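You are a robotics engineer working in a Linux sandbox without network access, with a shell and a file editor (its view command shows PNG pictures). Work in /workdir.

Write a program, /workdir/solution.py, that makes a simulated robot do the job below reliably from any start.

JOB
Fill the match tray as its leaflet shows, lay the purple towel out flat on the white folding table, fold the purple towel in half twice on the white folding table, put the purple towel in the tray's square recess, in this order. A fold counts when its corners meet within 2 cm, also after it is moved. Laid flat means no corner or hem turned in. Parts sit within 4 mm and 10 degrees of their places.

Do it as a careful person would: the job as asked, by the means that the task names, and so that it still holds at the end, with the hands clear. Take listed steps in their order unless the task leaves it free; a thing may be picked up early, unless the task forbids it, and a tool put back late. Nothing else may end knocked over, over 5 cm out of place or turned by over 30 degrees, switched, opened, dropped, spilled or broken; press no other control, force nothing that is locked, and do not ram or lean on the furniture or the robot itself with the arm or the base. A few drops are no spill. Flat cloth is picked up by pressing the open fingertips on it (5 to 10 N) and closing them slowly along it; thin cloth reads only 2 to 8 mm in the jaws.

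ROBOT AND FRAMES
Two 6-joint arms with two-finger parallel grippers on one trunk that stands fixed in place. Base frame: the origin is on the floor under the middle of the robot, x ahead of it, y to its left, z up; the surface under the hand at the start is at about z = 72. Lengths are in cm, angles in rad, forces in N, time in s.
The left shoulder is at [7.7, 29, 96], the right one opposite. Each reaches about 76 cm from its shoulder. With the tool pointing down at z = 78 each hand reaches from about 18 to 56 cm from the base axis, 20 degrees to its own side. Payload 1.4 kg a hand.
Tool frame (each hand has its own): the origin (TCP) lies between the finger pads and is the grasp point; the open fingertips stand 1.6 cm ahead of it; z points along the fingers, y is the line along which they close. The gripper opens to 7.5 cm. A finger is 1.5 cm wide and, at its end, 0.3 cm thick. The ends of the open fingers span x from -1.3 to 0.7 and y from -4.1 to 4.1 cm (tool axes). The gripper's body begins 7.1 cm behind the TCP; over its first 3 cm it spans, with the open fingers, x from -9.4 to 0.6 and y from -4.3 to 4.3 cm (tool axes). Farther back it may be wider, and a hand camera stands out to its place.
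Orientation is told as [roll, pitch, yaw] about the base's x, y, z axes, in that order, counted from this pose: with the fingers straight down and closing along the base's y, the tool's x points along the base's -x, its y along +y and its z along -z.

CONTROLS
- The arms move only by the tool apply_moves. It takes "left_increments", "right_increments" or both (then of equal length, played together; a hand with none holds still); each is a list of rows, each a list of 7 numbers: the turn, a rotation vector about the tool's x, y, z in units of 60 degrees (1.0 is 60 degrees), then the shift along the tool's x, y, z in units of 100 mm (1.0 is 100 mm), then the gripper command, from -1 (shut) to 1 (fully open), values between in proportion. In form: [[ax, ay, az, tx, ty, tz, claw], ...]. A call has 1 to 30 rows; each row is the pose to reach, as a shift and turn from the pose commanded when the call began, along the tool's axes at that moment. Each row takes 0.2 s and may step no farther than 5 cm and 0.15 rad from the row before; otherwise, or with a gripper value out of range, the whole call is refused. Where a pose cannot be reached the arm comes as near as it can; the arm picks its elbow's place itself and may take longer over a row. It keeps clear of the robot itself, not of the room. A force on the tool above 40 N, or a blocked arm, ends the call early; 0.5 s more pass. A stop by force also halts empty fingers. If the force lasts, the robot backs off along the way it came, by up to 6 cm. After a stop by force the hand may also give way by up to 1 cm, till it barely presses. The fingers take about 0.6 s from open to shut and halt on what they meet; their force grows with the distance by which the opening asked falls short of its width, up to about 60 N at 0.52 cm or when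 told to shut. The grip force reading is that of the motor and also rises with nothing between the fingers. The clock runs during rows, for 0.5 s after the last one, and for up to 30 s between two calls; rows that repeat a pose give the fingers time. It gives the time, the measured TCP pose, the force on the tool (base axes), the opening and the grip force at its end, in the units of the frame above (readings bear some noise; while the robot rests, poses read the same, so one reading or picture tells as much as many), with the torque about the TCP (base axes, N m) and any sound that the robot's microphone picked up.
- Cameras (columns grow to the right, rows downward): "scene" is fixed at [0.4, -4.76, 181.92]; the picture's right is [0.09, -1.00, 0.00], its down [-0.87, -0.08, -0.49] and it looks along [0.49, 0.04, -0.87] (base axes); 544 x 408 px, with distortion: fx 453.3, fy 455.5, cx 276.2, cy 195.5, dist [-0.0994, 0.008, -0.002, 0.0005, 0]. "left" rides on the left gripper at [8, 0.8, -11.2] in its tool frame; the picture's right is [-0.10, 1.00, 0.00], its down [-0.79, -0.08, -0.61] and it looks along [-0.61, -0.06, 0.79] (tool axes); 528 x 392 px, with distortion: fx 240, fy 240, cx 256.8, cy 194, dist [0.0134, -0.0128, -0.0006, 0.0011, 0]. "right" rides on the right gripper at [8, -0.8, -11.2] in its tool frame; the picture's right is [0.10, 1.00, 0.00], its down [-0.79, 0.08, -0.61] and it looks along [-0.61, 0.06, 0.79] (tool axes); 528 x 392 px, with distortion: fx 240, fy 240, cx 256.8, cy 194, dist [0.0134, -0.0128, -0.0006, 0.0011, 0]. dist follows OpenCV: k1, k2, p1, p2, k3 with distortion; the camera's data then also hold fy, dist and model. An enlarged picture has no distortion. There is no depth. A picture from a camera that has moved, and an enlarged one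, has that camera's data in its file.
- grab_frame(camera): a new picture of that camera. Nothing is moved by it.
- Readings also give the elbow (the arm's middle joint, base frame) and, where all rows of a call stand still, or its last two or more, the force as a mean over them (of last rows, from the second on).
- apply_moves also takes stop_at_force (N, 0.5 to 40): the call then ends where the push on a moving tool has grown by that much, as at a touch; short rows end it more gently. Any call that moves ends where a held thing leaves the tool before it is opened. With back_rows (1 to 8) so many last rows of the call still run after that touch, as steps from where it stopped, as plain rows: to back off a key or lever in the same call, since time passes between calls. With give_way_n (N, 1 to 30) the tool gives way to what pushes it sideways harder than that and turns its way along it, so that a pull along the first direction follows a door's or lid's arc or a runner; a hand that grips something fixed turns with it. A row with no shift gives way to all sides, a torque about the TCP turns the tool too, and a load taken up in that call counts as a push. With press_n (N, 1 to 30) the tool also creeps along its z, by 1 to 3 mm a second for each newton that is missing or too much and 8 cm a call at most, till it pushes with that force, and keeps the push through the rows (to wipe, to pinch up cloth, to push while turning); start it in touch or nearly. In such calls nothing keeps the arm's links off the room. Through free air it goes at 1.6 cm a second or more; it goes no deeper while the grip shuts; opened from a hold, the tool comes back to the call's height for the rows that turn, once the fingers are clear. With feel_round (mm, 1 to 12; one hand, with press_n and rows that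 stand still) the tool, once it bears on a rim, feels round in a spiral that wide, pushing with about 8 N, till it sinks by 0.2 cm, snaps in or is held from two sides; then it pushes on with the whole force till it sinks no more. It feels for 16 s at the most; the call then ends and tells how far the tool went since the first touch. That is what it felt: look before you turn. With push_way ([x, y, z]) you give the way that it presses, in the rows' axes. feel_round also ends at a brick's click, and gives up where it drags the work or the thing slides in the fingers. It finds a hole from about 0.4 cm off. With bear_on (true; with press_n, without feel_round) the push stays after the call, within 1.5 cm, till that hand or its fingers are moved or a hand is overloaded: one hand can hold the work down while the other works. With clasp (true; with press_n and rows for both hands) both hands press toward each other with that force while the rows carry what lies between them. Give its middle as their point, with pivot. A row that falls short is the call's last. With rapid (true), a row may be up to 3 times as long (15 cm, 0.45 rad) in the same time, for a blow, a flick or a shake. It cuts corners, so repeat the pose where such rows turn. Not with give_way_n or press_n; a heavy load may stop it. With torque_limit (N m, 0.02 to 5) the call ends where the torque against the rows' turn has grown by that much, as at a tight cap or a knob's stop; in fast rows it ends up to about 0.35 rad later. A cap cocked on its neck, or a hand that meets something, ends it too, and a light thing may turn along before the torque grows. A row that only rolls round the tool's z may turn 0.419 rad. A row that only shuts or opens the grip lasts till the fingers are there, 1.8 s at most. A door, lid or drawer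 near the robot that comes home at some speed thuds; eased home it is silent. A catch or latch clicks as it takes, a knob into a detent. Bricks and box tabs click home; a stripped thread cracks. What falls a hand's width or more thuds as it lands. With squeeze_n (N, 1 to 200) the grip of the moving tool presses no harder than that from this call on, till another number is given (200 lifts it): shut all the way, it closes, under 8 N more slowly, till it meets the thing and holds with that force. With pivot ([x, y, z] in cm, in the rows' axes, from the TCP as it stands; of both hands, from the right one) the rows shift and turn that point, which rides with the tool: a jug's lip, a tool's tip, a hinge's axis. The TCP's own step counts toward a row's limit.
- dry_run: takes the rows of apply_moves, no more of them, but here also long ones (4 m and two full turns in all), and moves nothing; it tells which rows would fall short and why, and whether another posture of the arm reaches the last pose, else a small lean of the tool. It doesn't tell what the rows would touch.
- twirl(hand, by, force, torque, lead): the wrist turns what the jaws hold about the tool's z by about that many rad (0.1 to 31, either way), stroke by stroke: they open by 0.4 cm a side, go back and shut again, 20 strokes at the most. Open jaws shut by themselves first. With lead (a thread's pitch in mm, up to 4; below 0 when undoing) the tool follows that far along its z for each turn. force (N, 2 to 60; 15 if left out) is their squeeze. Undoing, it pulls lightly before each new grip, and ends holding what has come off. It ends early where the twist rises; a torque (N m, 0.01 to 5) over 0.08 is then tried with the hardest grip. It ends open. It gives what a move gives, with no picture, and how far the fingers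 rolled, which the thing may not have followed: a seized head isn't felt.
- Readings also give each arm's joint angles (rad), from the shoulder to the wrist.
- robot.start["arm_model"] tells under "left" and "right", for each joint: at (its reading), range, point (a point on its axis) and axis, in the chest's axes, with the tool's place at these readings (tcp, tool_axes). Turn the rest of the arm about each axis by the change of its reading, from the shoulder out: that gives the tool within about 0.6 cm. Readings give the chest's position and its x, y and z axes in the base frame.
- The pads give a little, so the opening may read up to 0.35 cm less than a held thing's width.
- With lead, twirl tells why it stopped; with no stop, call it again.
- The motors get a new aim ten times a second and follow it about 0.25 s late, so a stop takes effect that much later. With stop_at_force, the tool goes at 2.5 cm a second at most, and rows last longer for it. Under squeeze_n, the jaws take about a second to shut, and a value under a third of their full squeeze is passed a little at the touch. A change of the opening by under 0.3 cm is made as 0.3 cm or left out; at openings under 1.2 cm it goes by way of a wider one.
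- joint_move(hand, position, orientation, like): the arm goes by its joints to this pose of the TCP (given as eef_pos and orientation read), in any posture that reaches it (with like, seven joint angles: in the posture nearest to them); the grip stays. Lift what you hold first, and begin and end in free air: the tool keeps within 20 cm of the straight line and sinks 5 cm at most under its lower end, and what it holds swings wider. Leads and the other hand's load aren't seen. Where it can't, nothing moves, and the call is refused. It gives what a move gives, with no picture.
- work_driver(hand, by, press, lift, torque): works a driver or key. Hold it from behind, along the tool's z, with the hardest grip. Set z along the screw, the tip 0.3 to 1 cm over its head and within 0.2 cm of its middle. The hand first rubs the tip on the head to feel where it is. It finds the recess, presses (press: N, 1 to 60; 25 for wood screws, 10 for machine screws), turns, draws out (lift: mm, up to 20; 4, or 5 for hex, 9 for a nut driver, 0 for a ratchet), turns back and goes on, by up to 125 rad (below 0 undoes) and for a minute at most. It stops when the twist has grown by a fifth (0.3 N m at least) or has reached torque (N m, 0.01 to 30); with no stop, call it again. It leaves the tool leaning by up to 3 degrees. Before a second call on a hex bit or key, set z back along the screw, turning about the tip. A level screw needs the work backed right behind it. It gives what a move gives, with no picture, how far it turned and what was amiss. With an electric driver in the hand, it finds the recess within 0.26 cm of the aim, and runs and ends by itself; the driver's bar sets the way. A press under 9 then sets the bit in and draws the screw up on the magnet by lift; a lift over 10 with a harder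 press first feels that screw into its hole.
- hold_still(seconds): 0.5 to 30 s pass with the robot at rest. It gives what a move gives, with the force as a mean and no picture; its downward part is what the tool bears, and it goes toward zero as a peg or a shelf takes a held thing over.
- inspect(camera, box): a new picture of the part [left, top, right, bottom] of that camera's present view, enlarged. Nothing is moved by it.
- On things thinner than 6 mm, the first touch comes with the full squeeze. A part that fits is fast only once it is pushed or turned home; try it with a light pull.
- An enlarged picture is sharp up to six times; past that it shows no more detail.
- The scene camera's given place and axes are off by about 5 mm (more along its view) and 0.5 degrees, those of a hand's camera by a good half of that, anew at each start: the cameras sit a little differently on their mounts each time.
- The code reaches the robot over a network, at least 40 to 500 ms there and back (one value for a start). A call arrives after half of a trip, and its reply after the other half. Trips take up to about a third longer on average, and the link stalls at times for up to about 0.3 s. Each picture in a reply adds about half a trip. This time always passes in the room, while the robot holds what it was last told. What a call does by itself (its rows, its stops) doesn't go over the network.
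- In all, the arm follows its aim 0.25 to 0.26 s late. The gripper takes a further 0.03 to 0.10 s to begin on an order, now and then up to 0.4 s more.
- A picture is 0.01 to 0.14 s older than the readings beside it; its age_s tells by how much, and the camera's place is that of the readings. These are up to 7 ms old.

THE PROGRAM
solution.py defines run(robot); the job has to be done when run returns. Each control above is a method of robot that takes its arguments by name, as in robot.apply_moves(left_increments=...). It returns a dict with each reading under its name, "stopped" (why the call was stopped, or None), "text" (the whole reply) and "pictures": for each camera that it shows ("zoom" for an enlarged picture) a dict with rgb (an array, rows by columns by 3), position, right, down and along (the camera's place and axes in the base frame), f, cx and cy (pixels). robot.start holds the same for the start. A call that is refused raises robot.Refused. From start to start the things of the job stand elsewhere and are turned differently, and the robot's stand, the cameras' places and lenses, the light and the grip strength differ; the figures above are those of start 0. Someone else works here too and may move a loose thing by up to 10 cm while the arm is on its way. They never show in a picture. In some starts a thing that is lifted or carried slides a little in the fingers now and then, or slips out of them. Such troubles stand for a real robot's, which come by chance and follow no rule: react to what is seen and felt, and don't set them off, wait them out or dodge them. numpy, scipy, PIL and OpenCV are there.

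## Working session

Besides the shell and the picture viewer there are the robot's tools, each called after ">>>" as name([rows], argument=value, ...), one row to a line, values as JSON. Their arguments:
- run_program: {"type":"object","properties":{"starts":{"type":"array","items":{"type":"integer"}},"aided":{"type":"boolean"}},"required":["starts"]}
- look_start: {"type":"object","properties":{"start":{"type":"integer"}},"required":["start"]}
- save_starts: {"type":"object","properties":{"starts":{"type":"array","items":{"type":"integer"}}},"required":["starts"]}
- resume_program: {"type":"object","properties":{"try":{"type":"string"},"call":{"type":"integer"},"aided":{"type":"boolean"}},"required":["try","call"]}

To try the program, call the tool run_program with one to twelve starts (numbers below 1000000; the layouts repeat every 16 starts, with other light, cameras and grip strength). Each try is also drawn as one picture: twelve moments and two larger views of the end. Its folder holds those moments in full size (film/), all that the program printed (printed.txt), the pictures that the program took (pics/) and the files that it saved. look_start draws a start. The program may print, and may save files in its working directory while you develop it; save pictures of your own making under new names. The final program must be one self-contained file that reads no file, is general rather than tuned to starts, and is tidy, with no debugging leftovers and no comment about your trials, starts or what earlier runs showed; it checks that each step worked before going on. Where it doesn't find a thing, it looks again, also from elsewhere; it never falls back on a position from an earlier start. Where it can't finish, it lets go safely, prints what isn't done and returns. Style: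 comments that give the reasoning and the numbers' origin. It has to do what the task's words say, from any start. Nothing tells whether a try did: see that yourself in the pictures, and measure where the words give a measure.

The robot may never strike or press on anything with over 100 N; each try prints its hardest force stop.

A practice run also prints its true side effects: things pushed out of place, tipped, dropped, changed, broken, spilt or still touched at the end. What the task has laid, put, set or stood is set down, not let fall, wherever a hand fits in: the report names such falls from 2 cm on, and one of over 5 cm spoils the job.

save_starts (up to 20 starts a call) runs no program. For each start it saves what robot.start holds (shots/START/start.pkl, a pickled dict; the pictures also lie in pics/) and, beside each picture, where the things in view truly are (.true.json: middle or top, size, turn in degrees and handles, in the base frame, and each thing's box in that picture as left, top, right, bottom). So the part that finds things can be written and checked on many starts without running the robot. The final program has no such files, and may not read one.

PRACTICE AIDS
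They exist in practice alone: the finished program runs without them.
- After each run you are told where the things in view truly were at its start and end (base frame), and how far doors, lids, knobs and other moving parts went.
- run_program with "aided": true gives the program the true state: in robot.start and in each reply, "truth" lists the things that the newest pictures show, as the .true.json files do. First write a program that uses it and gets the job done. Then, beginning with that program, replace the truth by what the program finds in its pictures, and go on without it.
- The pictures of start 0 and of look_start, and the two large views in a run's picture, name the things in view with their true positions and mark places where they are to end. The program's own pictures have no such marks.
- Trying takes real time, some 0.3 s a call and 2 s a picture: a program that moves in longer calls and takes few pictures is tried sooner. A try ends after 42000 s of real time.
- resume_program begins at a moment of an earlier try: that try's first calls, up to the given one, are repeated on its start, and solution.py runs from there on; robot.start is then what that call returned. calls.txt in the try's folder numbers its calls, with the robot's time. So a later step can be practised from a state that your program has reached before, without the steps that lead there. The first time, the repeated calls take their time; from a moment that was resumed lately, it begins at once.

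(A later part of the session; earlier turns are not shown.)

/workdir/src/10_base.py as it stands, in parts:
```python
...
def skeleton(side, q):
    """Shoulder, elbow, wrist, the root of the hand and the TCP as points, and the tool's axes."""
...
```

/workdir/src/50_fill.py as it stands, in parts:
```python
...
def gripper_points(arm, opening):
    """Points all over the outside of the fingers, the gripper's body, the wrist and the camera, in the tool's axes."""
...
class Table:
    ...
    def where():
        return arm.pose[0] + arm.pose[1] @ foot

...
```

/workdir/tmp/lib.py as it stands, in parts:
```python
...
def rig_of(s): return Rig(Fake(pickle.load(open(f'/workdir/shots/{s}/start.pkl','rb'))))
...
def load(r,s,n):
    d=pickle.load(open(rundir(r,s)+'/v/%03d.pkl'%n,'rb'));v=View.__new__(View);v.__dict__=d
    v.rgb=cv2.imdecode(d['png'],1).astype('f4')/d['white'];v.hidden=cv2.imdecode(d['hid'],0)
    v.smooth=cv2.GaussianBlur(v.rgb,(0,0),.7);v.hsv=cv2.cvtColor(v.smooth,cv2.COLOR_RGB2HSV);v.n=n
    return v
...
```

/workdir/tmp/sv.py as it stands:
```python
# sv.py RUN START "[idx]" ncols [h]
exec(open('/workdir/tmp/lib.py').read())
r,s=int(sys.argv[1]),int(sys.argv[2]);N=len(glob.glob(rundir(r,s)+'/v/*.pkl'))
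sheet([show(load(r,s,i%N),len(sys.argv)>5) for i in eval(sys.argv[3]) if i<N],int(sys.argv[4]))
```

```bash
cd /workdir && grep -n "def bare_table" -A22 src/*.py | cut -d- -f3- | head -40; sed -n 175,497p src/50_fill.py
```

```text
src/30_tray.py:189:def bare_table(*views, towel_too=False):
    """A chart of the table, and on it how far (cm) each place is from anything that is not plain, white table.

    With towel_too, the towel and its shadow count as table.
    """
    chart, bare = Chart((10, -70), (75, 80), 0.5), False
    for view in views:
        white = (view.hsv[..., 2] > 0.55) & (view.hsv[..., 1] < 0.2) & (view.hidden == 0)
        bare |= chart.draw(view, white.astype(np.float32), TABLE) > 0.6
        if towel_too:
            bare |= cv2.dilate(chart.draw(view, purple(view), TABLE), np.ones((7, 7), np.uint8)) > 0.5
    return chart, cv2.distanceTransform(np.pad(bare, 1).astype(np.uint8), cv2.DIST_L2, 5)[1:-1, 1:-1] * chart.cell


def fingertips(rig, arm):
    """Where the two open fingertips are in their hand's picture; None unless both stand against something plain."""
    p, R, _ = arm.pose
    apexes = [APEX * [1, sign, 1] + [0, sign * arm.gap / 2, 0] for sign in (-1, 1)]
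    view = arm.camera(np.zeros(3), np.eye(3), rig.look(arm, [p + R @ apex for apex in apexes], 1.6))
    value, pixels = view.hsv[..., 2], []
    grid = np.stack(np.meshgrid(*map(np.arange, view.size)), -1)
    for apex in apexes:
        expected, scale = view.project(apex), view.scale(apex)


def hover_for(part, R):
    """The step from a grasp up to where the hand waits and looks, with the fingertips 2 cm over the part."""
    return (6.5 if part.ball else 4.0) * way_up(R)


def best_lean(table, arm, part, seat, R, body):
    """The side toward which a held part can best lean as it enters its pocket, as (room, slack, direction).

    It leans along the jaws, where its place in the hand is least well known; chalk leans onto a corner.
    """
    options, foot = [], at(seat, TRAY_FLOOR)
    for turn in (45, -45, 135, -135) if part.square else (0, 180):
        low = toward(hand_yaw(R) + turn * DEG)
        lean, p = rot(LEAN * np.cross(UP, low)), hand_for(part, seat, R)
        options.append((table.clearance(at(seat, TRAY_TOP - 0.4) + (p + body @ R.T - foot) @ lean.T, part, False),
                        arm.slack(at(seat, TRAY_TOP) + lean @ (p - foot), lean @ R), low))
    return max(options, key=lambda option: min(option[0], 1.1, 6 * option[1] - 0.1) + 0.3 * R[:, 2] @ option[2])


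def attitudes(part, centre, axes, askew):
    """The hand's axes that could hold a part, as (extra cost, tilt, axes). With askew, chalk is taken by its edges too."""
    for turn, tilt in itertools.product(range(0, 360, 15), TILTS):
        R = attitude(heading(axes[:, 0]) + turn * DEG, tilt * DEG)
        if not part.square or turn % 90 == 0:
            yield 0.0, tilt, R
        elif askew:
            yield 1.5, tilt, R
        if part.ball and centre[0] < 26 and tilt in (-20, 0, 15, 28):
            for lean in 15, 27, 39:     # a ball near the shelf is also taken with the hand leaning out
                yield lean / 80, tilt, rot([0, lean * DEG, 0]) @ R


def stances(table, arm, part, centre, axes, seating=False, askew=False):
    """The ways in which an arm can hold a part at a place, as (cost, tilt, axes of the hand), the best first."""
    radial, result = heading(centre - SHOULDER[arm.side]), []
    for cost, tilt, R in attitudes(part, centre, axes, askew):
        p, hover = hand_for(part, centre, R), hover_for(part, R)
        slack = min(arm.slack(p, R), arm.slack(p + hover, R))
        if slack < 0.04:
            continue
        shape = gripper_points(arm, round(jaws_for(part, axes, R) - 0.7 * seating, 1))
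        body = p + shape @ R.T
        room = min(table.clearance(body, part, not seating), table.clearance(np.r_[body + hover / 2, body + hover], part))
        if seating and not part.ball:
            room, slack = map(min, (room, slack), best_lean(table, arm, part, centre, R, shape))
        if room < 0.25 or slack < 0.04:
            continue
        sight = np.linspace(centre, p + R @ arm.eye + (0 if seating else hover), 12)[2:]
        towel = np.linalg.norm(table.towel[:, None] - body[shape[:, 2] > 0, :2], axis=-1).min(initial=9)
        result.append((cost + 0.035 * abs(tilt - 10) + 0.08 * seating * max(0, tilt - 20) + 0.25 * abs(wrap(heading(-R[:, 0]) - radial))
                       + 4 * max(0, 0.3 - slack) + 2 * max(0, 1.1 - room) + 0.4 * max(0, 2.5 - towel)
                       + 0.6 * max(0, 1.3 - table.clearance(sight, part, False)), tilt, R))
    return sorted(result, key=lambda stance: stance[0])


def best_move(table, part, start, goal, seating):
    """The cheapest way to carry a part from start to goal, each (middle, axes).

    An upright part must keep its lean in the jaws, so the hand needs the same tilt at both ends.
    Returns (cost, arm, axes of the hand at the start, axes of the hand at the goal), or None.
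    """
    options = []
    for arm in table.rig.arms.values():
        puts = stances(table, arm, part, *goal, seating)
        takes = stances(table, arm, part, *start, askew=not seating) if puts else []
        for tilt in TILTS:
            take = next((stance for stance in takes if stance[1] == tilt), None)
            put = next((stance for stance in puts if part.ball or stance[1] == tilt), None)
            if take and put:
                options.append((take[0] + put[0], arm, take[2], put[2]))
    return min(options, key=lambda option: option[0], default=None)


def plan(table, part):
    """How to take a part to its seat, or else to a free place from which that can be done.

    Returns (cost, arm, axes of the hand at the start, axes of the hand at the goal, the free place or None), or None.
    """
    start, seat = (part.centre, part.axes), (part.seat(table.tray), table.tray.axes)
    direct = best_move(table, part, start, seat, True)
    options = [(*direct, None)] if direct else []
    if direct and (direct[0] < 3.5 or part.ball):
        return options[0]
    places = [at(xy, TABLE + part.height / 2) for xy in table.chart.xy[::6, ::6][table.room[::6, ::6] > 3.5]]
    places = [place for place in places if table.holds(place) and place[0] > 27 and table.tray.local(place)[1] > 15
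              and table.clearance(place[None], part, False) > 5]
    places.sort(key=lambda place: max(norm(place - seat[0]), norm(place - part.centre)) + place[0] / 2)
    for place in places[:24:4]:
        goal = place, rot([0, 0, heading(place - SHOULDER['right'])])
        first = best_move(table, part, start, goal, False)
        onward = first and best_move(table, part, goal, seat, True)
        if onward:
            options.append((first[0] + onward[0] + 1, *first[1:], place))
        if len(options) >= 3:
            break
    return min(options, key=lambda option: option[0], default=None)


def close_look(table, arm, part):
    """Measures a part twice from the hand that hovers over it. Returns whether it lies still, where it was expected."""
    def fit(view, guess):
        level = TABLE + part.height / 2
        centre, axes, quality = part.fit(view, at(guess, level), part.axes, [1, 1, 0.4 if part.ball else 0.25],
                                         [0, 0, 0.3 * part.square], (0.9, 0.5, 0.25, 0.12))
        # A ball may lie 7 mm higher, on its rest. The others' height is better known than their size tells it.
        return centre if part.ball else view.on_plane(view.project(centre), level), axes, quality

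    expected, part.likeness = part.centre, 0.0
    whole = table.rig.look(arm)
    table.note(whole)
    if norm((part.centre - expected)[:2]) > 1.8:
        return False
    first = fit(whole, part.centre)[0]
    centre, axes, quality = fit(table.rig.look(arm, [first], part.height / 2 + 2.0), first)
    if quality < (0.25 if part.likeness > 0.45 else 0.5):
        part.refuted.append(expected)
        part.centre, part.likeness = None, 0.0
        return False
    part.centre, part.axes, part.likeness = centre, axes, 0.9
    return norm((centre - first)[:2]) < 0.8


def take_part(table, arm, part, R):
    """Picks a part up. Returns its pose in the tool's axes, or None if it has to be looked for again."""
    rig, hover, opening, before = table.rig, hover_for(part, R), jaws_for(part, part.axes, R), part.axes
    if rig.go(arm, hand_for(part, part.centre, R) + hover, R, opening) or not close_look(table, arm, part):
        return None
    if part.square:
        turn = wrap(heading(part.axes[:, 0]) - heading(before[:, 0]), math.pi / 2)
        if abs(turn) > 12 * DEG:
            return None
        R = rot([0, 0, turn]) @ R
    p = hand_for(part, part.centre, R)
    if rig.move({arm: arm.path((p + 0.7 * hover, R), (p, R), step=1.3, rows=2)}):
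        return None
    rig.settle(arm, p, R)
    p, R, _ = arm.pose
    hold = (part.centre - p) @ R * [1, 0, 1], R.T @ part.axes
    rig.grip({arm: 0.0}, 2, squeeze_n=SQUEEZE)
    if not holding(arm, part) or rig.move({arm: arm.path((p + 0.4 * hover, R), step=1.0)}) or not holding(arm, part):
        let_go(rig, arm, opening, hover)
        return None
    return hold


def holding(arm, part):
    """Whether the jaws are as far apart as the part is wide; the pads give by up to 3.5 mm."""
    return 2 * part.half - 0.5 < arm.gap < 2 * part.half * (1.42 if part.square else 1) + 0.3


def let_go(rig, arm, opening, step):
    rig.grip({arm: opening})
    p, R, _ = arm.pose
    rig.move({arm: arm.path((p + step, R), step=1.6)})
    rig.renew(arm)


def upright(part, hold, R, axes):
    """The tool's axes, turned a little so that the held part stands upright and, if square, square to these axes."""
    if part.ball:
        return R
    R = rot(np.cross(R @ hold[1][:, 2], UP)) @ R
    if part.square:
        R = rot([0, 0, wrap(heading(axes[:, 0]) - heading(R @ hold[1][:, 0]), math.pi / 2)]) @ R
    return R


def sight_seat(table, arm, part, hold):
    """Where a held part's pocket is, as this hand sees it in one enlarged picture: its mouth and its axes."""
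    mouth = at(part.seat(table.tray), TRAY_TOP)
    p, R, _ = arm.pose
    part.centre, part.axes = p + R @ hold[0], R @ hold[1]
    view = table.rig.look(arm, [mouth, part.centre], 5.0)
    fitted = table.measure_tray(view, [part]) or view
    # The part too was placed by where its ray met a level plane, so an error in the hand's height cancels.
    return view.on_plane(fitted.project(mouth), TRAY_TOP), view.R @ fitted.R.T @ table.tray.axes


def seat_ball(table, arm, part, hold, R):
    """Lowers a ball into its hole, where it has 2 cm of room and centres itself. Returns whether it got there."""
    p = part.seat(table.tray) - R @ hold[0]
    return not table.rig.move({arm: arm.path((p + 2 * UP, R), step=2.0) + glide((p + 2 * UP, R, 0), (p, R, 0), 0.5)})


def seat_in_pocket(table, arm, part, hold, R, miss):
    """Puts a held part into its pocket; miss (cm) shifts the first touch. Returns whether it reached the floor.

    A pocket is only 1 mm wider on each side, less than the joints' friction lets the arm aim. So the part leans, dips
    its low edge in well clear of the wall, is pushed against that wall, which lines it up, and is righted as it sinks.
    The pushes are 2 to 4 N: more than the joints' friction, less than what would slide the tray.
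    """
    rig = table.rig
    mouth, axes = at(part.seat(table.tray), TRAY_TOP), table.tray.axes
    low = best_lean(table, arm, part, part.seat(table.tray), R, gripper_points(arm, arm.gap + 0.9))[2]
    aside, foot = np.cross(UP, low), hold[0] - part.height / 2 * hold[1][:, 2]
    start = (miss[0] - 0.65) * low + miss[1] * aside

    def pose(place, lean):
        """The tool's pose with the middle of the part's foot at that place."""
        leaning = rot(lean * aside) @ upright(part, hold, R, axes)
        return place - leaning @ foot, leaning

    def where():
        return arm.pose[0] + arm.pose[1] @ foot

    def push(step, lean, *forces):
        """Moves the foot on by a step, if nothing holds it, with these forces (toward the low side, aside, down)."""
        goal = pose(where() + step, lean)
        rig.move({arm: arm.path(*[arm.pushing(*goal, np.array([low, aside, -UP]).T @ force) for force in forces],
                                step=0.6, rows=2)}, touching=True)
        return where()[2] - TRAY_TOP

    if rig.move({arm: arm.path(pose(mouth + start + 1.5 * UP, LEAN), step=1.6, rows=2)}):
        return False
    mouth, axes = sight_seat(table, arm, part, hold)
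    rig.move({arm: arm.path(pose(mouth + start + 0.8 * UP, LEAN), pose(mouth + start + 0.1 * UP, LEAN), step=0.4, rows=2)},
             touching=True)
    touch = where()[2] - TRAY_TOP
    for _ in range(3):
        before, touch = touch, push(-0.1 * UP, LEAN, (0, 0, 1.5))
        if touch > before - 0.2:
            break
    push(0.5 * low, LEAN, (1.0, 0, 2.5), (2.5, 0, 2.5))
    if (where() - mouth) @ low < 0:     # friction has held it short of the wall
        push(0.3 * low, LEAN, (3.5, 0, 1.5))
    push(0.2 * low, LEAN, (2.5, 2, 2.5), (2.5, -2, 2.5), (2.5, 0, 2.5))
    if norm((where() - mouth)[:2]) > 1.1:
        return False
    height = push(-0.3 * UP, 0.0, (1.5, 0, 3))
    for _ in range(3):
        before = height
        if height > TRAY_FLOOR - TRAY_TOP + 0.15:
            height = push(-0.2 * UP, 0.0, (0, 2, 3.5), (-2, 0, 3.5), (0, -2, 3.5), (2, 0, 3.5), (0, 0, 4))
        if height > before - 0.15:
            break
    # The floor is 1.4 cm under the rim. A part that has slid in the jaws still shows that drop after its first touch.
    seated = height < -0.8 or height < touch - 1.05
    if seated:
        push(0 * UP, 0.0, (0, 0, 1))
    return seated


def check_seated(table, view, part):
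    """Whether a picture shows a part in its seat. A pocket leaves no choice of place, so it only has to be still there."""
    part.centre, part.axes = part.seat(table.tray), table.tray.axes
    fitted = table.measure_tray(view, [part]) or view
    if part.ball:
        fitted.hidden = view.hidden
        centre, _, quality = part.fit(fitted, part.centre, part.axes, [0.5, 0.5, 0.05], [0, 0, 0], (0.5, 0.3, 0.15))
        part.seated = quality > 0.35 and norm((centre - part.centre)[:2]) < 0.6
    else:
        top = ring(at(part.centre, TRAY_FLOOR + part.height), 0.7 * part.half, 12)[0]
        part.seated = sample(part.tint(view), fitted.project(top)).mean() > 0.5
    return part.seated


def set_down(table, arm, part, hold, centre, R):
    """Stands a held part on the table."""
    rig = table.rig
    R = upright(part, hold, R, R @ hold[1])
    p = centre - R @ hold[0]
    rig.go(arm, p + 2 * UP, R)
    rig.move({arm: arm.path((p - 0.1 * UP, R), step=0.5)}, touching=True)
    part.centre, part.axes = arm.pose[0] + arm.pose[1] @ hold[0], rot([0, 0, heading(R @ hold[1][:, 0])])
    let_go(rig, arm, min(OPEN, arm.gap + 1.4), hover_for(part, R))


def fetch(table, part):
    """One attempt to bring a part nearer to its seat. Returns False if there is none to make."""
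    for _ in range(2):
        if part.centre is None:
            table.search([part])
        if part.centre is None:
            part.refuted.clear()
    move = part.centre is not None and plan(table, part)
    if move:
        carry_part(table, part, *move[1:])
    return bool(move)


def carry_part(table, part, arm, R_take, R_put, place):
    """Picks a part up and seats it or, given a place, stands it there. One that won't go in is put back."""
    rig = table.rig
    hold = take_part(table, arm, part, R_take)
    if hold is None:
        return
    if place is not None:
        set_down(table, arm, part, hold, place, R_put)
        return
    origin = part.centre
    try:
        for miss in (0, 0), (-0.5, 0.25), (0.45, -0.25), (0, 0):
            rig.go(arm, at(hand_for(part, part.seat(table.tray), R_put), 85.0), R_put)
            if not holding(arm, part):
                break
            p, R, _ = arm.pose
            part.centre, part.axes = p + R @ hold[0], R @ hold[1]
            table.update_tray(arm, [part])
            if seat_ball(table, arm, part, hold, R_put) if part.ball else seat_in_pocket(table, arm, part, hold, R_put, miss):
                let_go(rig, arm, min(OPEN, arm.gap + 1.0), 1.2 * hover_for(part, R_put))
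                seat = part.seat(table.tray)
                views = itertools.chain([rig.look(arm, [seat], 6.0)], table.views_of(seat, 30, 12))
                any(check_seated(table, view, part) for view in views)
                break
    finally:
        if arm.opening == 0 and holding(arm, part):
            set_down(table, arm, part, hold, origin, R_take)
        elif not part.seated:
            part.centre, part.likeness = None, 0.0


def fill_tray(table):
    """Goes through the leaflet's steps. Within a step, a part that its neighbour shuts in waits for that neighbour."""
    table.search(table.parts)
    for step in table.parts[:3], table.parts[3:5], table.parts[5:]:
        for _ in range(5 * len(step)):
            if not any(fetch(table, part) for part in step if not part.seated):
                break
        for part in step:
            if not part.seated:
                raise Trouble(f'the {part.name} is not in its place')
```

```bash
cd /workdir && grep -n "plan timer" runs/015_start7/dev.txt | head; awk '/plan timer/{f=1} f' runs/015_start7/dev.txt | grep -v -E "\] fit|pfit" | head -70 | cut -c1-200; for s in 0 8 21 13; do grep -B3 -A1 "PLAY STOP" runs/015_start$s/dev.txt | cut -c1-260; done
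```

```text
68:[ 259.6  876 p39] plan timer cost 0.316 right take yaw/tilt 45.0 8.0 seat put -45.4 8.0
76:[ 289.2  948 p44] plan timer cost 0.314 right take yaw/tilt 45.0 8.0 seat put -45.4 8.0
81:[ 300.6  973 p46] plan timer cost 0.313 right take yaw/tilt 45.0 8.0 seat put -45.4 8.0
86:[ 309.6  996 p48] plan timer cost 0.314 right take yaw/tilt 45.0 8.0 seat put -45.4 8.0
92:[ 431.8 1323 p64] plan timer cost 0.309 right take yaw/tilt 45.0 8.0 seat put -45.4 8.0
98:[ 556.5 1706 p80] plan timer cost 0.333 right take yaw/tilt -45.0 8.0 seat put -45.4 8.0
105:[ 697.5 2068 p99] plan timer cost 0.314 right take yaw/tilt 45.0 8.0 seat put -45.4 8.0
110:[ 711.5 2112 p101] plan timer cost 0.313 right take yaw/tilt 45.0 8.0 seat put -45.4 8.0
115:[ 721.8 2145 p103] plan timer cost 0.313 right take yaw/tilt 45.0 8.0 seat put -45.4 8.0
120:[ 731.1 2174 p105] plan timer cost 0.314 right take yaw/tilt 45.0 8.0 seat put -45.4 8.0
[ 259.6  876 p39] plan timer cost 0.316 right take yaw/tilt 45.0 8.0 seat put -45.4 8.0
[ 267.7  898 p41] close_look True [33.86 -0.33 74.5 ] vs truth [-0.14  0.07  0.  ]
[ 273.6  912 p41] take_part [0.1  0.   2.04] gap 2.3
[ 275.1  917 p41] STOPPED stopped in row 4 (right hand): the held thing left the tool; the commanded pose is now the measured one
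[ 275.1  917 p41] PLAY STOP stopped in row 4 (right hand): the held thing left the tool; the commanded pose is now the measured one [('right', array([34.13, -0.88, 84.81]), array([ 47.97, -28.38,  84.
[ 289.2  948 p44] search [('timer', np.float64(0.85), 1.7)]
[ 289.2  948 p44] plan timer cost 0.314 right take yaw/tilt 45.0 8.0 seat put -45.4 8.0
[ 292.6  958 p46] close_look True [37.38  2.58 74.5 ] vs truth [-0.82 -0.82  1.3 ]
[ 300.6  973 p46] take_part None gap 4.0
[ 300.6  973 p46] plan timer cost 0.313 right take yaw/tilt 45.0 8.0 seat put -45.4 8.0
[ 301.8  979 p48] close_look True [37.28  2.78 74.5 ] vs truth [-0.92 -0.62  1.3 ]
[ 309.6  995 p48] take_part None gap 4.0
[ 309.6  996 p48] plan timer cost 0.314 right take yaw/tilt 45.0 8.0 seat put -45.4 8.0
[ 310.8 1003 p50] close_look False None vs truth None
[ 310.8 1003 p50] take_part None gap 4.0
[ 431.8 1323 p64] search [('timer', np.float64(0.57), 3.0)]
[ 431.8 1323 p64] plan timer cost 0.309 right take yaw/tilt 45.0 8.0 seat put -45.4 8.0
[ 435.3 1335 p66] close_look False None vs truth None
[ 435.3 1335 p66] take_part None gap 4.05
[ 556.5 1706 p80] search [('timer', np.float64(0.5), 60.2)]
[ 556.5 1706 p80] plan timer cost 0.333 right take yaw/tilt -45.0 8.0 seat put -45.4 8.0
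[ 564.9 1737 p82] close_look False None vs truth None
[ 564.9 1737 p82] take_part None gap 4.05
[ 682.3 2027 p96] search [('timer', 0.0, None)]
[ 697.5 2067 p99] search [('timer', np.float64(0.83), 1.7)]
[ 697.5 2068 p99] plan timer cost 0.314 right take yaw/tilt 45.0 8.0 seat put -45.4 8.0
[ 700.8 2081 p101] close_look True [37.4   2.58 74.5 ] vs truth [-0.8  -0.82  1.3 ]
[ 711.5 2112 p101] take_part None gap 4.0
[ 711.5 2112 p101] plan timer cost 0.313 right take yaw/tilt 45.0 8.0 seat put -45.4 8.0
[ 712.8 2120 p103] close_look True [37.41  2.72 74.5 ] vs truth [-0.79 -0.68  1.3 ]
[ 721.8 2144 p103] take_part None gap 4.0
[ 721.8 2145 p103] plan timer cost 0.313 right take yaw/tilt 45.0 8.0 seat put -45.4 8.0
[ 723.1 2153 p105] close_look True [37.26  2.73 74.5 ] vs truth [-0.94 -0.67  1.3 ]
[ 731.1 2173 p105] take_part None gap 4.0
[ 731.1 2174 p105] plan timer cost 0.314 right take yaw/tilt 45.0 8.0 seat put -45.4 8.0
[ 732.4 2181 p107] close_look False None vs truth None
[ 732.4 2181 p107] take_part None gap 4.0
[ 854.0 2546 p121] search [('timer', np.float64(0.57), 3.0)]
[ 854.0 2547 p121] plan timer cost 0.309 right take yaw/tilt 45.0 8.0 seat put -45.4 8.0
[ 857.5 2563 p123] close_look False None vs truth None
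[ 857.5 2563 p123] take_part None gap 4.0
[ 978.6 2943 p137] search [('timer', np.float64(0.46), 60.8)]
[ 978.6 2943 p137] plan timer cost 0.33 right take yaw/tilt -45.0 8.0 seat put -45.4 8.0
[ 987.0 2964 p139] close_look False None vs truth None
[ 987.0 2964 p139] take_part None gap 4.0
[1104.3 3292 p153] search [('timer', 0.0, None)]
[1119.5 3344 p156] search [('timer', np.float64(0.83), 1.8)]
[1119.5 3345 p156] plan timer cost 0.314 right take yaw/tilt 45.0 8.0 seat put -45.4 8.0
[1122.9 3360 p158] close_look False None vs truth None
[1122.9 3360 p158] take_part None gap 4.0
[1243.7 3697 p172] search [('timer', np.float64(0.45), 0.8)]
[1243.7 3697 p172] plan timer cost 0.317 right take yaw/tilt 45.0 8.0 seat put -45.4 8.0
[1247.0 3709 p174] close_look False None vs truth None
[1247.0 3709 p174] take_part None gap 4.0
[1368.2 4042 p188] search [('timer', np.float64(0.58), 2.9)]
[1368.2 4043 p188] plan timer cost 0.309 right take yaw/tilt 45.0 8.0 seat put -45.4 8.0
[1371.7 4051 p190] close_look False None vs truth None
[1371.7 4051 p190] take_part None gap 4.0
[1379.5 4064 p191] FINAL CORNERS open 0.43 top 76.7 [[48.4, -4.5, 72.3], [53.3, -12.3, 72.4], [59.7, -11.2, 72.4], [58.3, 10.3, 72.8]] maxH 23.15 max3 23.15
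[ 563.5 2203 p73] follow 4 [('l', array([49.49, 23.44, 76.81]), 'off', array([-0.28, -0.05,  0.61]), 0.32), ('r', array([28.42, 22.4 , 76.03]), 'off', array([-0.05, -0.05, -0.16]), 0.27)]
[ 566.4 2234 p73] follow RAISED Mishap()
[ 566.4 2234 p73] spread RAISED Mishap()
[ 571.1 2267 p73] PLAY STOP fell short [('left', array([48.07, 26.63, 78.86]), array([48.48, 25.76, 85.31])), ('right', array([27.2 , 24.25, 76.28]), array([25.78, 25.  , 84.78]))]
[ 571.1 2267 p73] put_down None
[ 572.4 2271 p73] PLAY STOP fell short [('left', array([48.25, 26.65, 83.25]), array([28.39, 52.12, 95.39])), ('right', array([27.1 , 23.9 , 80.01]), array([52.73, -2.6 , 92.99]))]
[ 572.4 2276 p75]    outline area 299 seen 0.60 miss 9.00 wavy 9.00 False err False
[ 574.8 2281 p75] PLAY STOP fell short [('right', array([27.06, 23.78, 79.87]), array([ 49.5 , -38.31,  97.35]))]
[ 577.9 2292 p76]    outline area 362 seen 1.00 miss 7.11 wavy 4.35 False err False
[ 577.9 2292 p76] see folds None False [0.75, 0.49, 0.48, 0.4] 
      TRUE open 0.84 top 74.9 [[37.8, 2.7, 72.5], [55.0, 4.3, 72.3], [49.7, 29.0, 73.1], [25.0, 23.1, 73.1]] maxH 35.40 max3 35.41
[ 577.9 2293 p76] plan_spread [(2, array([49.83, 28.88])), (2, array([54.87,  4.3 ]))] ['cost', 1.0, 'way', np.float64(1.0), [('left', (-38, 10), (-45, 10)), ('right', (41, 31), (45, 31))]]
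[ 580.7 2300 p76] PLAY STOP fell short [('left', array([ 35.58,  18.06, 101.17]), array([21.21, 51.83, 98.24])), ('right', array([27.12, 23.89, 81.37]), array([51.43,  0.11, 92.52]))]
[ 582.9 2305 p76] pinch RAISED Mishap()
[ 582.9 2305 p76] spread RAISED Mishap()
[ 582.9 2305 p76] put_down None
[ 584.2 2310 p76] PLAY STOP fell short [('left', array([ 36.02,  19.2 , 101.11]), array([21.6 , 51.64, 98.36])), ('right', array([27.28, 24.1 , 83.84]), array([51.13,  1.63, 92.35]))]
[ 584.2 2314 p78]    outline area 220 seen 0.45 miss 9.00 wavy 9.00 False err False
[ 586.6 2321 p78] PLAY STOP fell short [('right', array([27.28, 24.1 , 83.84]), array([ 49.59, -38.3 ,  97.36]))]
[ 588.1 2327 p79]    outline area 384 seen 1.00 miss 5.40 wavy 3.52 False err False
[ 592.5 2340 p79] PLAY STOP fell short [('left', array([18.75, 53.99, 99.28]), array([21.46, 51.73, 98.34]))]
[ 596.8 2357 p80]    outline area 554 seen 1.00 miss 9.72 wavy 4.53 False err False
[ 485.4 2048 p69] see folds None True [0.41, 0.41, 0.24, 0.22] 
      TRUE open 0.75 top 74.7 [[40.6, 0.8, 72.3], [56.6, -2.1, 72.4], [54.0, 19.6, 73.2], [28.8, 18.1, 72.9]] maxH 34.36 max3 34.37
[ 485.4 2049 p69] plan_spread [(2, array([54.23, 20.2 ])), (2, array([28.68, 18.27]))] ['cost', 0.6, 'way', np.float64(-1.0), [('left', (-46, 10), (45, 10)), ('right', (45, 25), (-225, 31))]]
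[ 507.3 2113 p69] PLAY STOP fell short [('left', array([53.61, 20.33, 85.48]), array([53.26, 18.99, 79.16])), ('right', array([29.44, 17.66, 80.11]), array([28.55, 19.2 , 80.54]))]
[ 507.3 2113 p69] pinch RAISED Mishap()
[ 507.3 2113 p69] spread RAISED Mishap()
[ 507.3 2113 p69] put_down None
[ 508.4 2116 p69] PLAY STOP fell short [('left', array([53.66, 21.54, 85.65]), array([30.82, 53.73, 96.28])), ('right', array([29.34, 17.42, 80.08]), array([52.1 , -9.05, 91.29]))]
[ 508.4 2121 p71]    outline area 471 seen 0.96 miss 1.86 wavy 2.44 False err False
[ 510.4 2124 p71] PLAY STOP fell short [('right', array([29.37, 17.39, 80.15]), array([ 39.61, -46.12,  96.95]))]
[ 513.3 2134 p72]    outline area 228 seen 1.00 miss 4.08 wavy 1.77 False err False
[ 223.0  955 p32] see folds None False [0.46, 0.46, 0.44, 0.44] 
      TRUE open 0.92 top 74.8 [[29.0, 2.2, 73.8], [53.7, 2.2, 73.0], [54.3, 24.4, 73.1], [29.2, 27.3, 73.0]] maxH 35.08 max3 35.08
[ 223.0  957 p32] plan_spread [(2, array([28.99, 27.06])), (2, array([53.95, 24.32]))] ['cost', 2.4, 'way', np.float64(-1.0), [('left', (-56, 18), (37, 2)), ('right', (47, 37), (-223, 25))]]
[ 241.5 1000 p32] PLAY STOP fell short [('left', array([52.79, 26.58, 86.13]), array([53.02, 23.15, 79.42])), ('right', array([30.6 , 25.57, 84.33]), array([29.66, 25.77, 79.62]))]
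[ 241.5 1000 p32] pinch RAISED Mishap()
[ 542.1 2535 p91] follow 7 [('l', array([29.57,  3.43, 74.52]), 'off', array([ 0.03, -0.17,  0.09]), 0.67)]
[ 542.1 2536 p92]    own [[27.8, 5.1, 76.2], [26.2, 0.0, 72.3], [26.9, -0.3, 73.1], [26.9, 1.1, 76.7]] maxH 5.47 max3 6.62
[ 545.1 2575 p92]        release l inner 3.73 z 1.05 outer 2.00 z 0.61 gap 1.78 F [-0.2  1.3  0.6]
[ 546.5 2599 p92] PLAY STOP fell short [('left', array([29.95,  2.35, 80.76]), array([29.09, -0.82, 82.46]))]
[ 546.5 2599 p92]        release l inner 5.17 z 6.61 outer 0.51 z 5.18 gap 4.88 F [ 0.3 -0.3  0.3]
```

```bash
cd /workdir && for f in $(grep -l "left the tool" runs/*/dev.txt); do echo $f; grep -B4 "STOPPED.*left the tool" $f | grep -E "plan|take_part|STOPPED|pinch \[|follow" | cut -c1-150; done; ls runs | cut -c1-3 | uniq -c | tr '\n' ' '; cat src/40_parts.py
```

```text
runs/011_start11/dev.txt
[1402.2 5041 p225] pinch [('left', (-115, 18), 'gap', 0.35, 'tip', array([30.03, 28.39, 72.27]), 'off', array([-1.  ,  0.29, -0.03]), 'F', array([-2.3
[1404.0 5078 p225] follow 4 [('l', array([30.59, 28.42, 76.43]), 'off', array([0.37, 0.09, 0.14]), 0.34), ('r', array([27.47, 12.74, 76.7 ]), 'off', a
[1406.8 5132 p225] STOPPED stopped in row 8 (right hand): the held thing left the tool; the commanded pose is now the measured one
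runs/011_start5/dev.txt
[1441.0 6217 p217] pinch [('left', (-49, 10), 'gap', 0.41, 'tip', array([51.86, 18.82, 72.06]), 'off', array([ 0.16,  0.17, -0.24]), 'F', array([ 2.92
[1442.7 6247 p217] STOPPED stopped in row 5 (right hand): the held thing left the tool; the commanded pose is now the measured one
runs/011_start6/dev.txt
[ 808.3 2686 p151] pinch [('left', (8, 10), 'gap', 0.42, 'tip', array([40.55, 39.56, 72.03]), 'off', array([-0.27,  0.23, -0.27]), 'F', array([0.24, 0
[ 810.0 2719 p151] follow 4 [('l', array([40.78, 39.39, 76.22]), 'off', array([ 0.08, -0.05, -0.03]), 0.41), ('r', array([27.15, 22.15, 76.82]), 'off'
[ 813.6 2770 p151] STOPPED stopped in row 14 (right hand): the held thing left the tool; the commanded pose is now the measured one
[1172.4 5550 p197] plan_spread [(2, array([49.96, 44.51])), (2, array([37.18, 35.27]))] None
[1172.4 5550 p197] plan_spread [(2, array([37.18, 35.27]))] ['cost', 1.1, 'way', np.float64(0.8), [('left', (65, 10), (-57, 31))]]
[1184.5 5614 p198] pinch [('left', (65, 10), 'gap', 0.0, 'tip', array([38.29, 34.98, 72.44]), 'off', array([-0.29,  0.07,  0.14]), 'F', array([-2.05, 
[1185.9 5625 p198] STOPPED stopped in row 4 (left hand): the held thing left the tool; the commanded pose is now the measured one
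runs/015_start7/dev.txt
[ 273.6  912 p41] take_part [0.1  0.   2.04] gap 2.3
[ 275.1  917 p41] STOPPED stopped in row 4 (right hand): the held thing left the tool; the commanded pose is now the measured one
      1 002       1 003       3 004       2 005       2 006       6 007       4 008       1 009      12 010      12 011       1 012      12 013       2 014      12 015       1 016       1 017       1 018       1 019       1 020       1 021       1 022       1 023 

# ---------------------------------------------------------------------------------------------- seeing the parts
# In the leaflet's order. Each part has its half width, its height, its colour (hue, spread, least saturation) and the
# prisms that make its outline: half width, lower and upper end, and whether it bears that colour. The prisms were
# fitted to enlarged pictures, so they allow for the rounded rims.

BALL = 3.075
CHALK = [(1.10, 2.4, 2.68, True), (1.18, 0.03, 2.35, False)]
KINDS = {
    'white ball': (BALL, 2 * BALL, None, []),
    'red ball': (BALL, 2 * BALL, (2, 13, 0.5), []),
    'yellow ball': (BALL, 2 * BALL, (43, 12, 0.33), []),
    'blue chalk': (1.2, 2.7, (209, 18, 0.3), CHALK),
    'green chalk': (1.2, 2.7, (141, 20, 0.28), CHALK),
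    'timer': (1.2, 5.0, (24, 10, 0.36), [(1.19, 4.5, 4.97, True), (1.19, 0.03, 0.5, True)]),
    'pick': (0.8, 4.2, (2, 13, 0.36), [(0.79, 3.0, 4.1, True), (0.78, 0.05, 2.9, False)]),
    'shaper': (1.4, 3.0, (43, 12, 0.28), [(1.39, 0.05, 2.92, True)]),
}


def hull_mask(view, points, margin=0.0):
    """The part of a picture that a convex body with these points covers, with a margin in cm."""
    mask = np.zeros(view.rgb.shape[:2], np.uint8)
    if ((points - view.c) @ view.R[:, 2]).max() > 1:
        hull = cv2.convexHull(np.clip(view.project(points), -9000, 9000).round().astype(np.int32))
        cv2.fillConvexPoly(mask, hull, 1)
        if margin:
            cv2.polylines(mask, [hull], True, 1, int(min(2 * margin * view.scale(points.mean(0)), 200)) + 1)
    return mask


def hull_area(pixels):
    """The area and the middle of the convex hull of some pixels."""
    m = cv2.moments(cv2.convexHull(np.reshape(pixels, (-1, 2)).astype(np.float32)))
    return m['m00'], np.array([m['m10'], m['m01']]) / max(m['m00'], 1e-9)


class Part:
    """A part and what is known of it: its middle and its own axes (z is its upward axis), or None for both."""

    def __init__(self, name):
        self.name = name
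        self.half, self.height, self.colour, self.prisms = KINDS[name]
        self.ball, self.square = not self.prisms, HOLES[name][3]
        self.centre = self.axes = None
        self.likeness, self.refuted = 0.0, []
        self.seated = False

    def seat(self, tray):
        """Where its middle belongs. A ball rests on the rim of its hole, the rest on the tray's floor."""
        u, v, size, _ = HOLES[self.name]
        return tray.point(u, v, TRAY_TOP + math.sqrt(BALL ** 2 - size ** 2) if self.ball else TRAY_FLOOR + self.height / 2)

    def tint(self, view):
        if not self.colour:
            return (ramp(view.hsv[..., 1], 0.4, 0.32) * ramp(view.hsv[..., 2], 0.3, 0.4)).astype(np.float32)
        tint = view.tint(*self.colour, 0.12)
        if self.name == 'shaper':   # its top is a dark disc in a brass ring that may glare, so its patches are filled in
            for blob in cv2.findContours((tint > 0.3).astype(np.uint8), cv2.RETR_EXTERNAL, cv2.CHAIN_APPROX_SIMPLE)[0]:
                if cv2.contourArea(blob) > 0.25 * hull_area(blob)[0]:
                    cv2.fillConvexPoly(tint, cv2.convexHull(blob), 1.0)
        return tint

    def outline(self, eye):
        """The outline in the part's own axes as seen from the point eye, and which of its points are coloured."""
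        if self.ball:
            way, share = unit(eye), BALL / norm(eye)
            across = unit(np.cross(way, [0.1, 1.0, 0.2]))
            edges = ring(np.zeros(3), BALL * math.sqrt(1 - share ** 2), 48) @ np.array([across, np.cross(way, across), way])
            edges[0] += way * BALL * share
            return edges, np.ones(48, bool)
        pieces, coloured = [], []
        for half, low, high, tinted in self.prisms:
            low, high = low - self.height / 2, high - self.height / 2
            rim = oblong(np.zeros(3), (half, half), 0.25) if self.square else ring(np.zeros(3), half, 36)
            near = ((eye - rim[0]) * rim[2]).sum(1) > 0
            # On the near side the outline follows the lower rim, on the far side the upper one.
            rim[0, :, 2] = np.where(near == (eye[2] > high), low, high)
            own = [rim if tinted else rim[:, near]]
            if self.square:
                radius = half * math.sqrt(2) - 0.05
                sides = sorted((toward((i + 0.5) * math.pi / 2) for i in range(4)),
                               key=lambda side: wrap(heading(eye - radius * side) - heading(eye)))[::3]
            else:
                spread = math.acos(min(1.0, half / max(norm(eye[:2]), 1e-6)))
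                sides, radius = [toward(heading(eye) + k * spread) for k in (-1, 1)], half
            if norm(eye[:2]) > 3 * half:
                own += [np.array([[at(radius * side, z)], [UP], [side]])
                        for side in sides for z in np.arange(low + 0.2, high - 0.15, 0.2)]
            pieces += own
            coloured += [tinted] * sum(piece.shape[1] for piece in own)
        return np.concatenate(pieces, 1), np.array(coloured)

    def contour(self, view, centre, axes, coloured_only=False):
        """Points on its outline when it lies so."""
        edges, coloured = self.outline((view.c - centre) @ axes)
        return centre + edges[0][coloured | (not coloured_only)] @ axes.T

    def fit(self, view, centre, axes, shift, turn, reaches):
        """Fits the outline to a picture, given how far the guess may be off in shift and turn (3 numbers each).

        Returns the middle, the axes and how much of the outline fits.
        """
        tint = self.tint(view)
        if self.name in ('red ball', 'yellow ball', 'shaper'):   # a glossy rim mirrors the table and loses its colour
            tint = cv2.dilate(tint, np.ones((2 * round(0.3 * view.scale(centre)) + 1,) * 2, np.uint8))
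        x = np.zeros(6)
        spread = np.maximum(np.r_[shift, turn], 1e-4)
        # The plain body is hard to tell from shadows, so it joins in only for the last, short search.
        for stage in reaches[:-1], reaches[-1:]:
            edges, coloured = self.outline((view.c - centre - x[:3]) @ rot(x[3:]) @ axes)
            if len(stage) > 1:
                edges, coloured = edges[:, coloured], coloured[coloured]

            def model(change):
                moved = edges @ (rot(change[3:]) @ axes).T
                moved[0] += centre + change[:3]
                return view, moved

            def contrast(inner, outer, deep):
                step = np.linalg.norm(inner - outer, axis=-1)
                if not self.colour:
                    return 3 * step * (sample(tint, deep) > 0.5)
                paler = np.linalg.norm(outer / (outer.sum(-1, keepdims=True) + 0.1)
                                       - inner / (inner.sum(-1, keepdims=True) + 0.1), axis=-1)
                return np.where(coloured[:, None], (step + 2 * paler) / 3 * (sample(tint, deep) > 0.4), step)

            x, quality = fit_edges(model, x, spread, stage, contrast)
        return centre + x[:3], rot(x[3:]) @ axes, quality

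    def sightings(self, view, blocked):
        """Where a picture may show the part standing on the table: a list of (likeness, middle, yaw)."""
        if not self.colour:
            return self.pale_sightings(view, blocked)
        mask = ((self.tint(view) > 0.5) & (blocked == 0)).astype(np.uint8)
        mask = cv2.morphologyEx(mask, cv2.MORPH_CLOSE, np.ones((3, 3), np.uint8))
        found = []
        for blob in cv2.findContours(mask, cv2.RETR_EXTERNAL, cv2.CHAIN_APPROX_NONE)[0]:
            area, middle = hull_area(blob)
            if area < 8 or view.rays(middle)[2] > -0.3:
                continue
            level = TABLE + self.height / 2
            centre, yaw = view.on_plane(middle, level), 0.0
            if self.square:
                top = view.on_plane(blob[:, 0], TABLE + self.height)[:, :2]
                yaw = cv2.minAreaRect(top.astype(np.float32))[2] * DEG
            for _ in range(2):
                expected, own = hull_area(view.project(self.contour(view, centre, rot([0, 0, yaw]), True)))
                centre = centre + view.on_plane(middle, level) - view.on_plane(own, level)
            shape = hull_mask(view, self.contour(view, centre, rot([0, 0, yaw]), True))
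            covered = cv2.fillConvexPoly(np.zeros_like(shape), cv2.convexHull(blob), 1)
            found.append(((shape & covered).sum() / max((shape | covered).sum(), 1), centre, yaw))
        return found

    def pale_sightings(self, view, blocked):
        """The white ball has no colour to go by, so every place is tried for a round, faint edge with white inside."""
        corners = view.on_plane([(0, 0), (view.size[0], 0), view.size, (0, view.size[1])], TABLE + BALL)
        chart = Chart(np.maximum(corners.min(0)[:2], (10, -75)), np.minimum(corners.max(0)[:2], (75, 75)), 0.3)
        centres = np.c_[chart.xy.reshape(-1, 2), np.full(chart.xy[..., 0].size, TABLE + BALL)]
        pale = self.tint(view) * (blocked == 0)
        centres = centres[sample(pale, view.project(centres)) > 0.5]
        if not len(centres):
            return []
        ways = (centres - view.c) / np.linalg.norm(centres - view.c, axis=1, keepdims=True)
        across = np.cross(ways, view.R[:, 1])
        across /= np.linalg.norm(across, axis=1, keepdims=True)
        middle = view.project(centres)
        axes = [view.project(centres + BALL * d) - view.project(centres - BALL * d) for d in (across, np.cross(ways, across))]
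        blur, logs = max(0.8, 0.12 * view.scale(np.median(centres, 0))), np.log(view.rgb + 0.1)
        detail = cv2.GaussianBlur(logs, (0, 0), blur) - cv2.GaussianBlur(logs, (0, 0), 3 * blur)    # no soft shadows
        gy, gx = np.gradient(detail, axis=(0, 1))
        # The edge's direction at twice its angle, so that it is the same for a light ball and a dark one.
        grain = np.dstack([(gx * gx - gy * gy).sum(-1), (2 * gx * gy).sum(-1)])
        grain /= (gx * gx + gy * gy).sum(-1, keepdims=True) + np.float32(0.003 / blur) ** 2
        score, inside = np.zeros(len(centres)), np.zeros(len(centres))
        for angle in np.arange(32) * math.pi / 16:
            spoke = (axes[0] * math.cos(angle) + axes[1] * math.sin(angle)) / 2
            tx, ty = (axes[1] * math.cos(angle) - axes[0] * math.sin(angle)).T
            a, b = sample(grain, middle + spoke).T
            agreement = (a * (ty * ty - tx * tx) - 2 * b * tx * ty) / (tx * tx + ty * ty)
            score += agreement * abs(agreement) / 32
            inside += (sample(pale, middle + 0.7 * spoke) + sample(pale, middle + 0.25 * spoke)) / 64
        score *= ramp(inside, 0.6, 0.9)
        found = []
        for _ in range(3):
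            best, place = score.max(), centres[score.argmax()]
            score[np.linalg.norm(centres - place, axis=1) < BALL] = 0
            if best > 0.3:
                centre, _, quality = self.fit(view, place, np.eye(3), [0.5, 0.5, 0.3], [0, 0, 0], (0.5, 0.3, 0.15))
                found.append(((best + quality) / 2, centre, 0.0))
        return found
```

```bash
cd /workdir && cat > /tmp/q.py <<'EOF'
exec(open('/workdir/tmp/lib.py').read())
for r,s,n in((15,0,73),(15,0,76),(15,8,69),(15,21,32),(15,21,33)):
    v=load(r,s,n);rig=rig_of(s%16);cl=[];sk=[]
    for k,a in rig.arms.items():
        a.__dict__.update({x:v.arms[k][x] for x in('read','offset','shift')});j,R=a.skeleton(a.read);sk.append(j)
        cl.append(np.r_[np.linspace(j[0],j[1],6),np.linspace(j[1],j[2],6),j[3:4],j[4]+gripper_points(a,3.)@R.T])
    rad=np.where(np.arange(len(cl[0]))<13,5.,0);d=cdist(*cl)-rad-rad[:,None];i,j=np.unravel_index(d.argmin(),d.shape)
    d2=d[6:,6:]
    print(s,n,v.tag,'min %.1f'%d.min(),i,j,cl[0][i],cl[1][j],'old %.1f'%d2.min());print('   L',*sk[0]);print('   R',*sk[1])
EOF
python3 /tmp/q.py; grep -n "PLAY STOP" runs/015_start0/dev.txt | cut -c1-60 | head -20; python3 tmp/sv.py 015 0 "[73,76]" 2
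```

```text
0 73 see min 0.1 4 11 [ 22.76  27.95 110.51] [ 24.74  20.39 104.07] old 2.4
   L [ 7.5  29.92 96.04] [ 26.57  27.46 114.12] [ 50.72  24.43 107.48] [ 50.98  24.42 100.09] [48.25 26.65 83.25]
   R [  7.83 -27.45  96.02] [ 16.29  -3.35 102.67] [ 24.74  20.39 104.07] [25.74 22.72 97.12] [27.1  23.9  80.01]
0 76 see min -1.8 314 11 [ 24.36  22.13 109.74] [ 24.52  19.66 107.71] old -1.8
   L [ 7.39 29.5  96.04] [ 12.84  27.32 121.78] [ 36.32  18.87 125.53] [ 37.48  18.52 118.23] [ 36.02  19.2  101.11]
   R [  7.83 -27.46  96.02] [ 16.1   -3.92 104.67] [ 24.52  19.66 107.71] [ 25.63  22.27 100.87] [27.28 24.1  83.84]
8 69 see min 4.0 4 11 [ 24.77  25.96 108.24] [ 25.97  12.7  103.83] old 4.8
   L [ 7.78 29.14 96.1 ] [ 29.01  25.17 111.28] [ 53.8   20.61 110.11] [ 54.83  20.46 102.78] [53.66 21.54 85.65]
   R [  7.98 -28.68  96.06] [ 16.18  -9.14 111.81] [ 25.97  12.7  103.83] [27.29 15.3  97.03] [29.34 17.42 80.08]
21 32 see min 52.2 5 5 [  6.3   31.43 122.43] [  4.82 -30.73 122.53] old 52.2
   L [ 7.05 31.69 96.05] [  6.3   31.43 122.43] [ 15.48  54.88 120.83] [ 16.09  55.99 113.54] [15.52 54.6  96.41]
   R [  6.05 -32.41  96.21] [  4.82 -30.73 122.53] [ 13.2  -54.48 121.06] [ 13.77 -55.6  113.77] [ 13.6  -54.03  96.64]
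21 33 see min 52.2 5 5 [  6.3   31.43 122.43] [  4.82 -30.73 122.53] old 52.2
   L [ 7.05 31.69 96.05] [  6.3   31.43 122.43] [ 15.48  54.88 120.83] [ 16.09  55.99 113.54] [15.52 54.6  96.41]
   R [  6.05 -32.41  96.21] [  4.82 -30.73 122.53] [ 13.2  -54.48 121.06] [ 13.77 -55.6  113.77] [ 13.6  -54.03  96.64]
172:[ 571.1 2267 p73] PLAY STOP fell short [('left', array([
174:[ 572.4 2271 p73] PLAY STOP fell short [('left', array([
176:[ 574.8 2281 p75] PLAY STOP fell short [('right', array(
181:[ 580.7 2300 p76] PLAY STOP fell short [('left', array([
185:[ 584.2 2310 p76] PLAY STOP fell short [('left', array([
187:[ 586.6 2321 p78] PLAY STOP fell short [('right', array(
189:[ 592.5 2340 p79] PLAY STOP fell short [('left', array([
```

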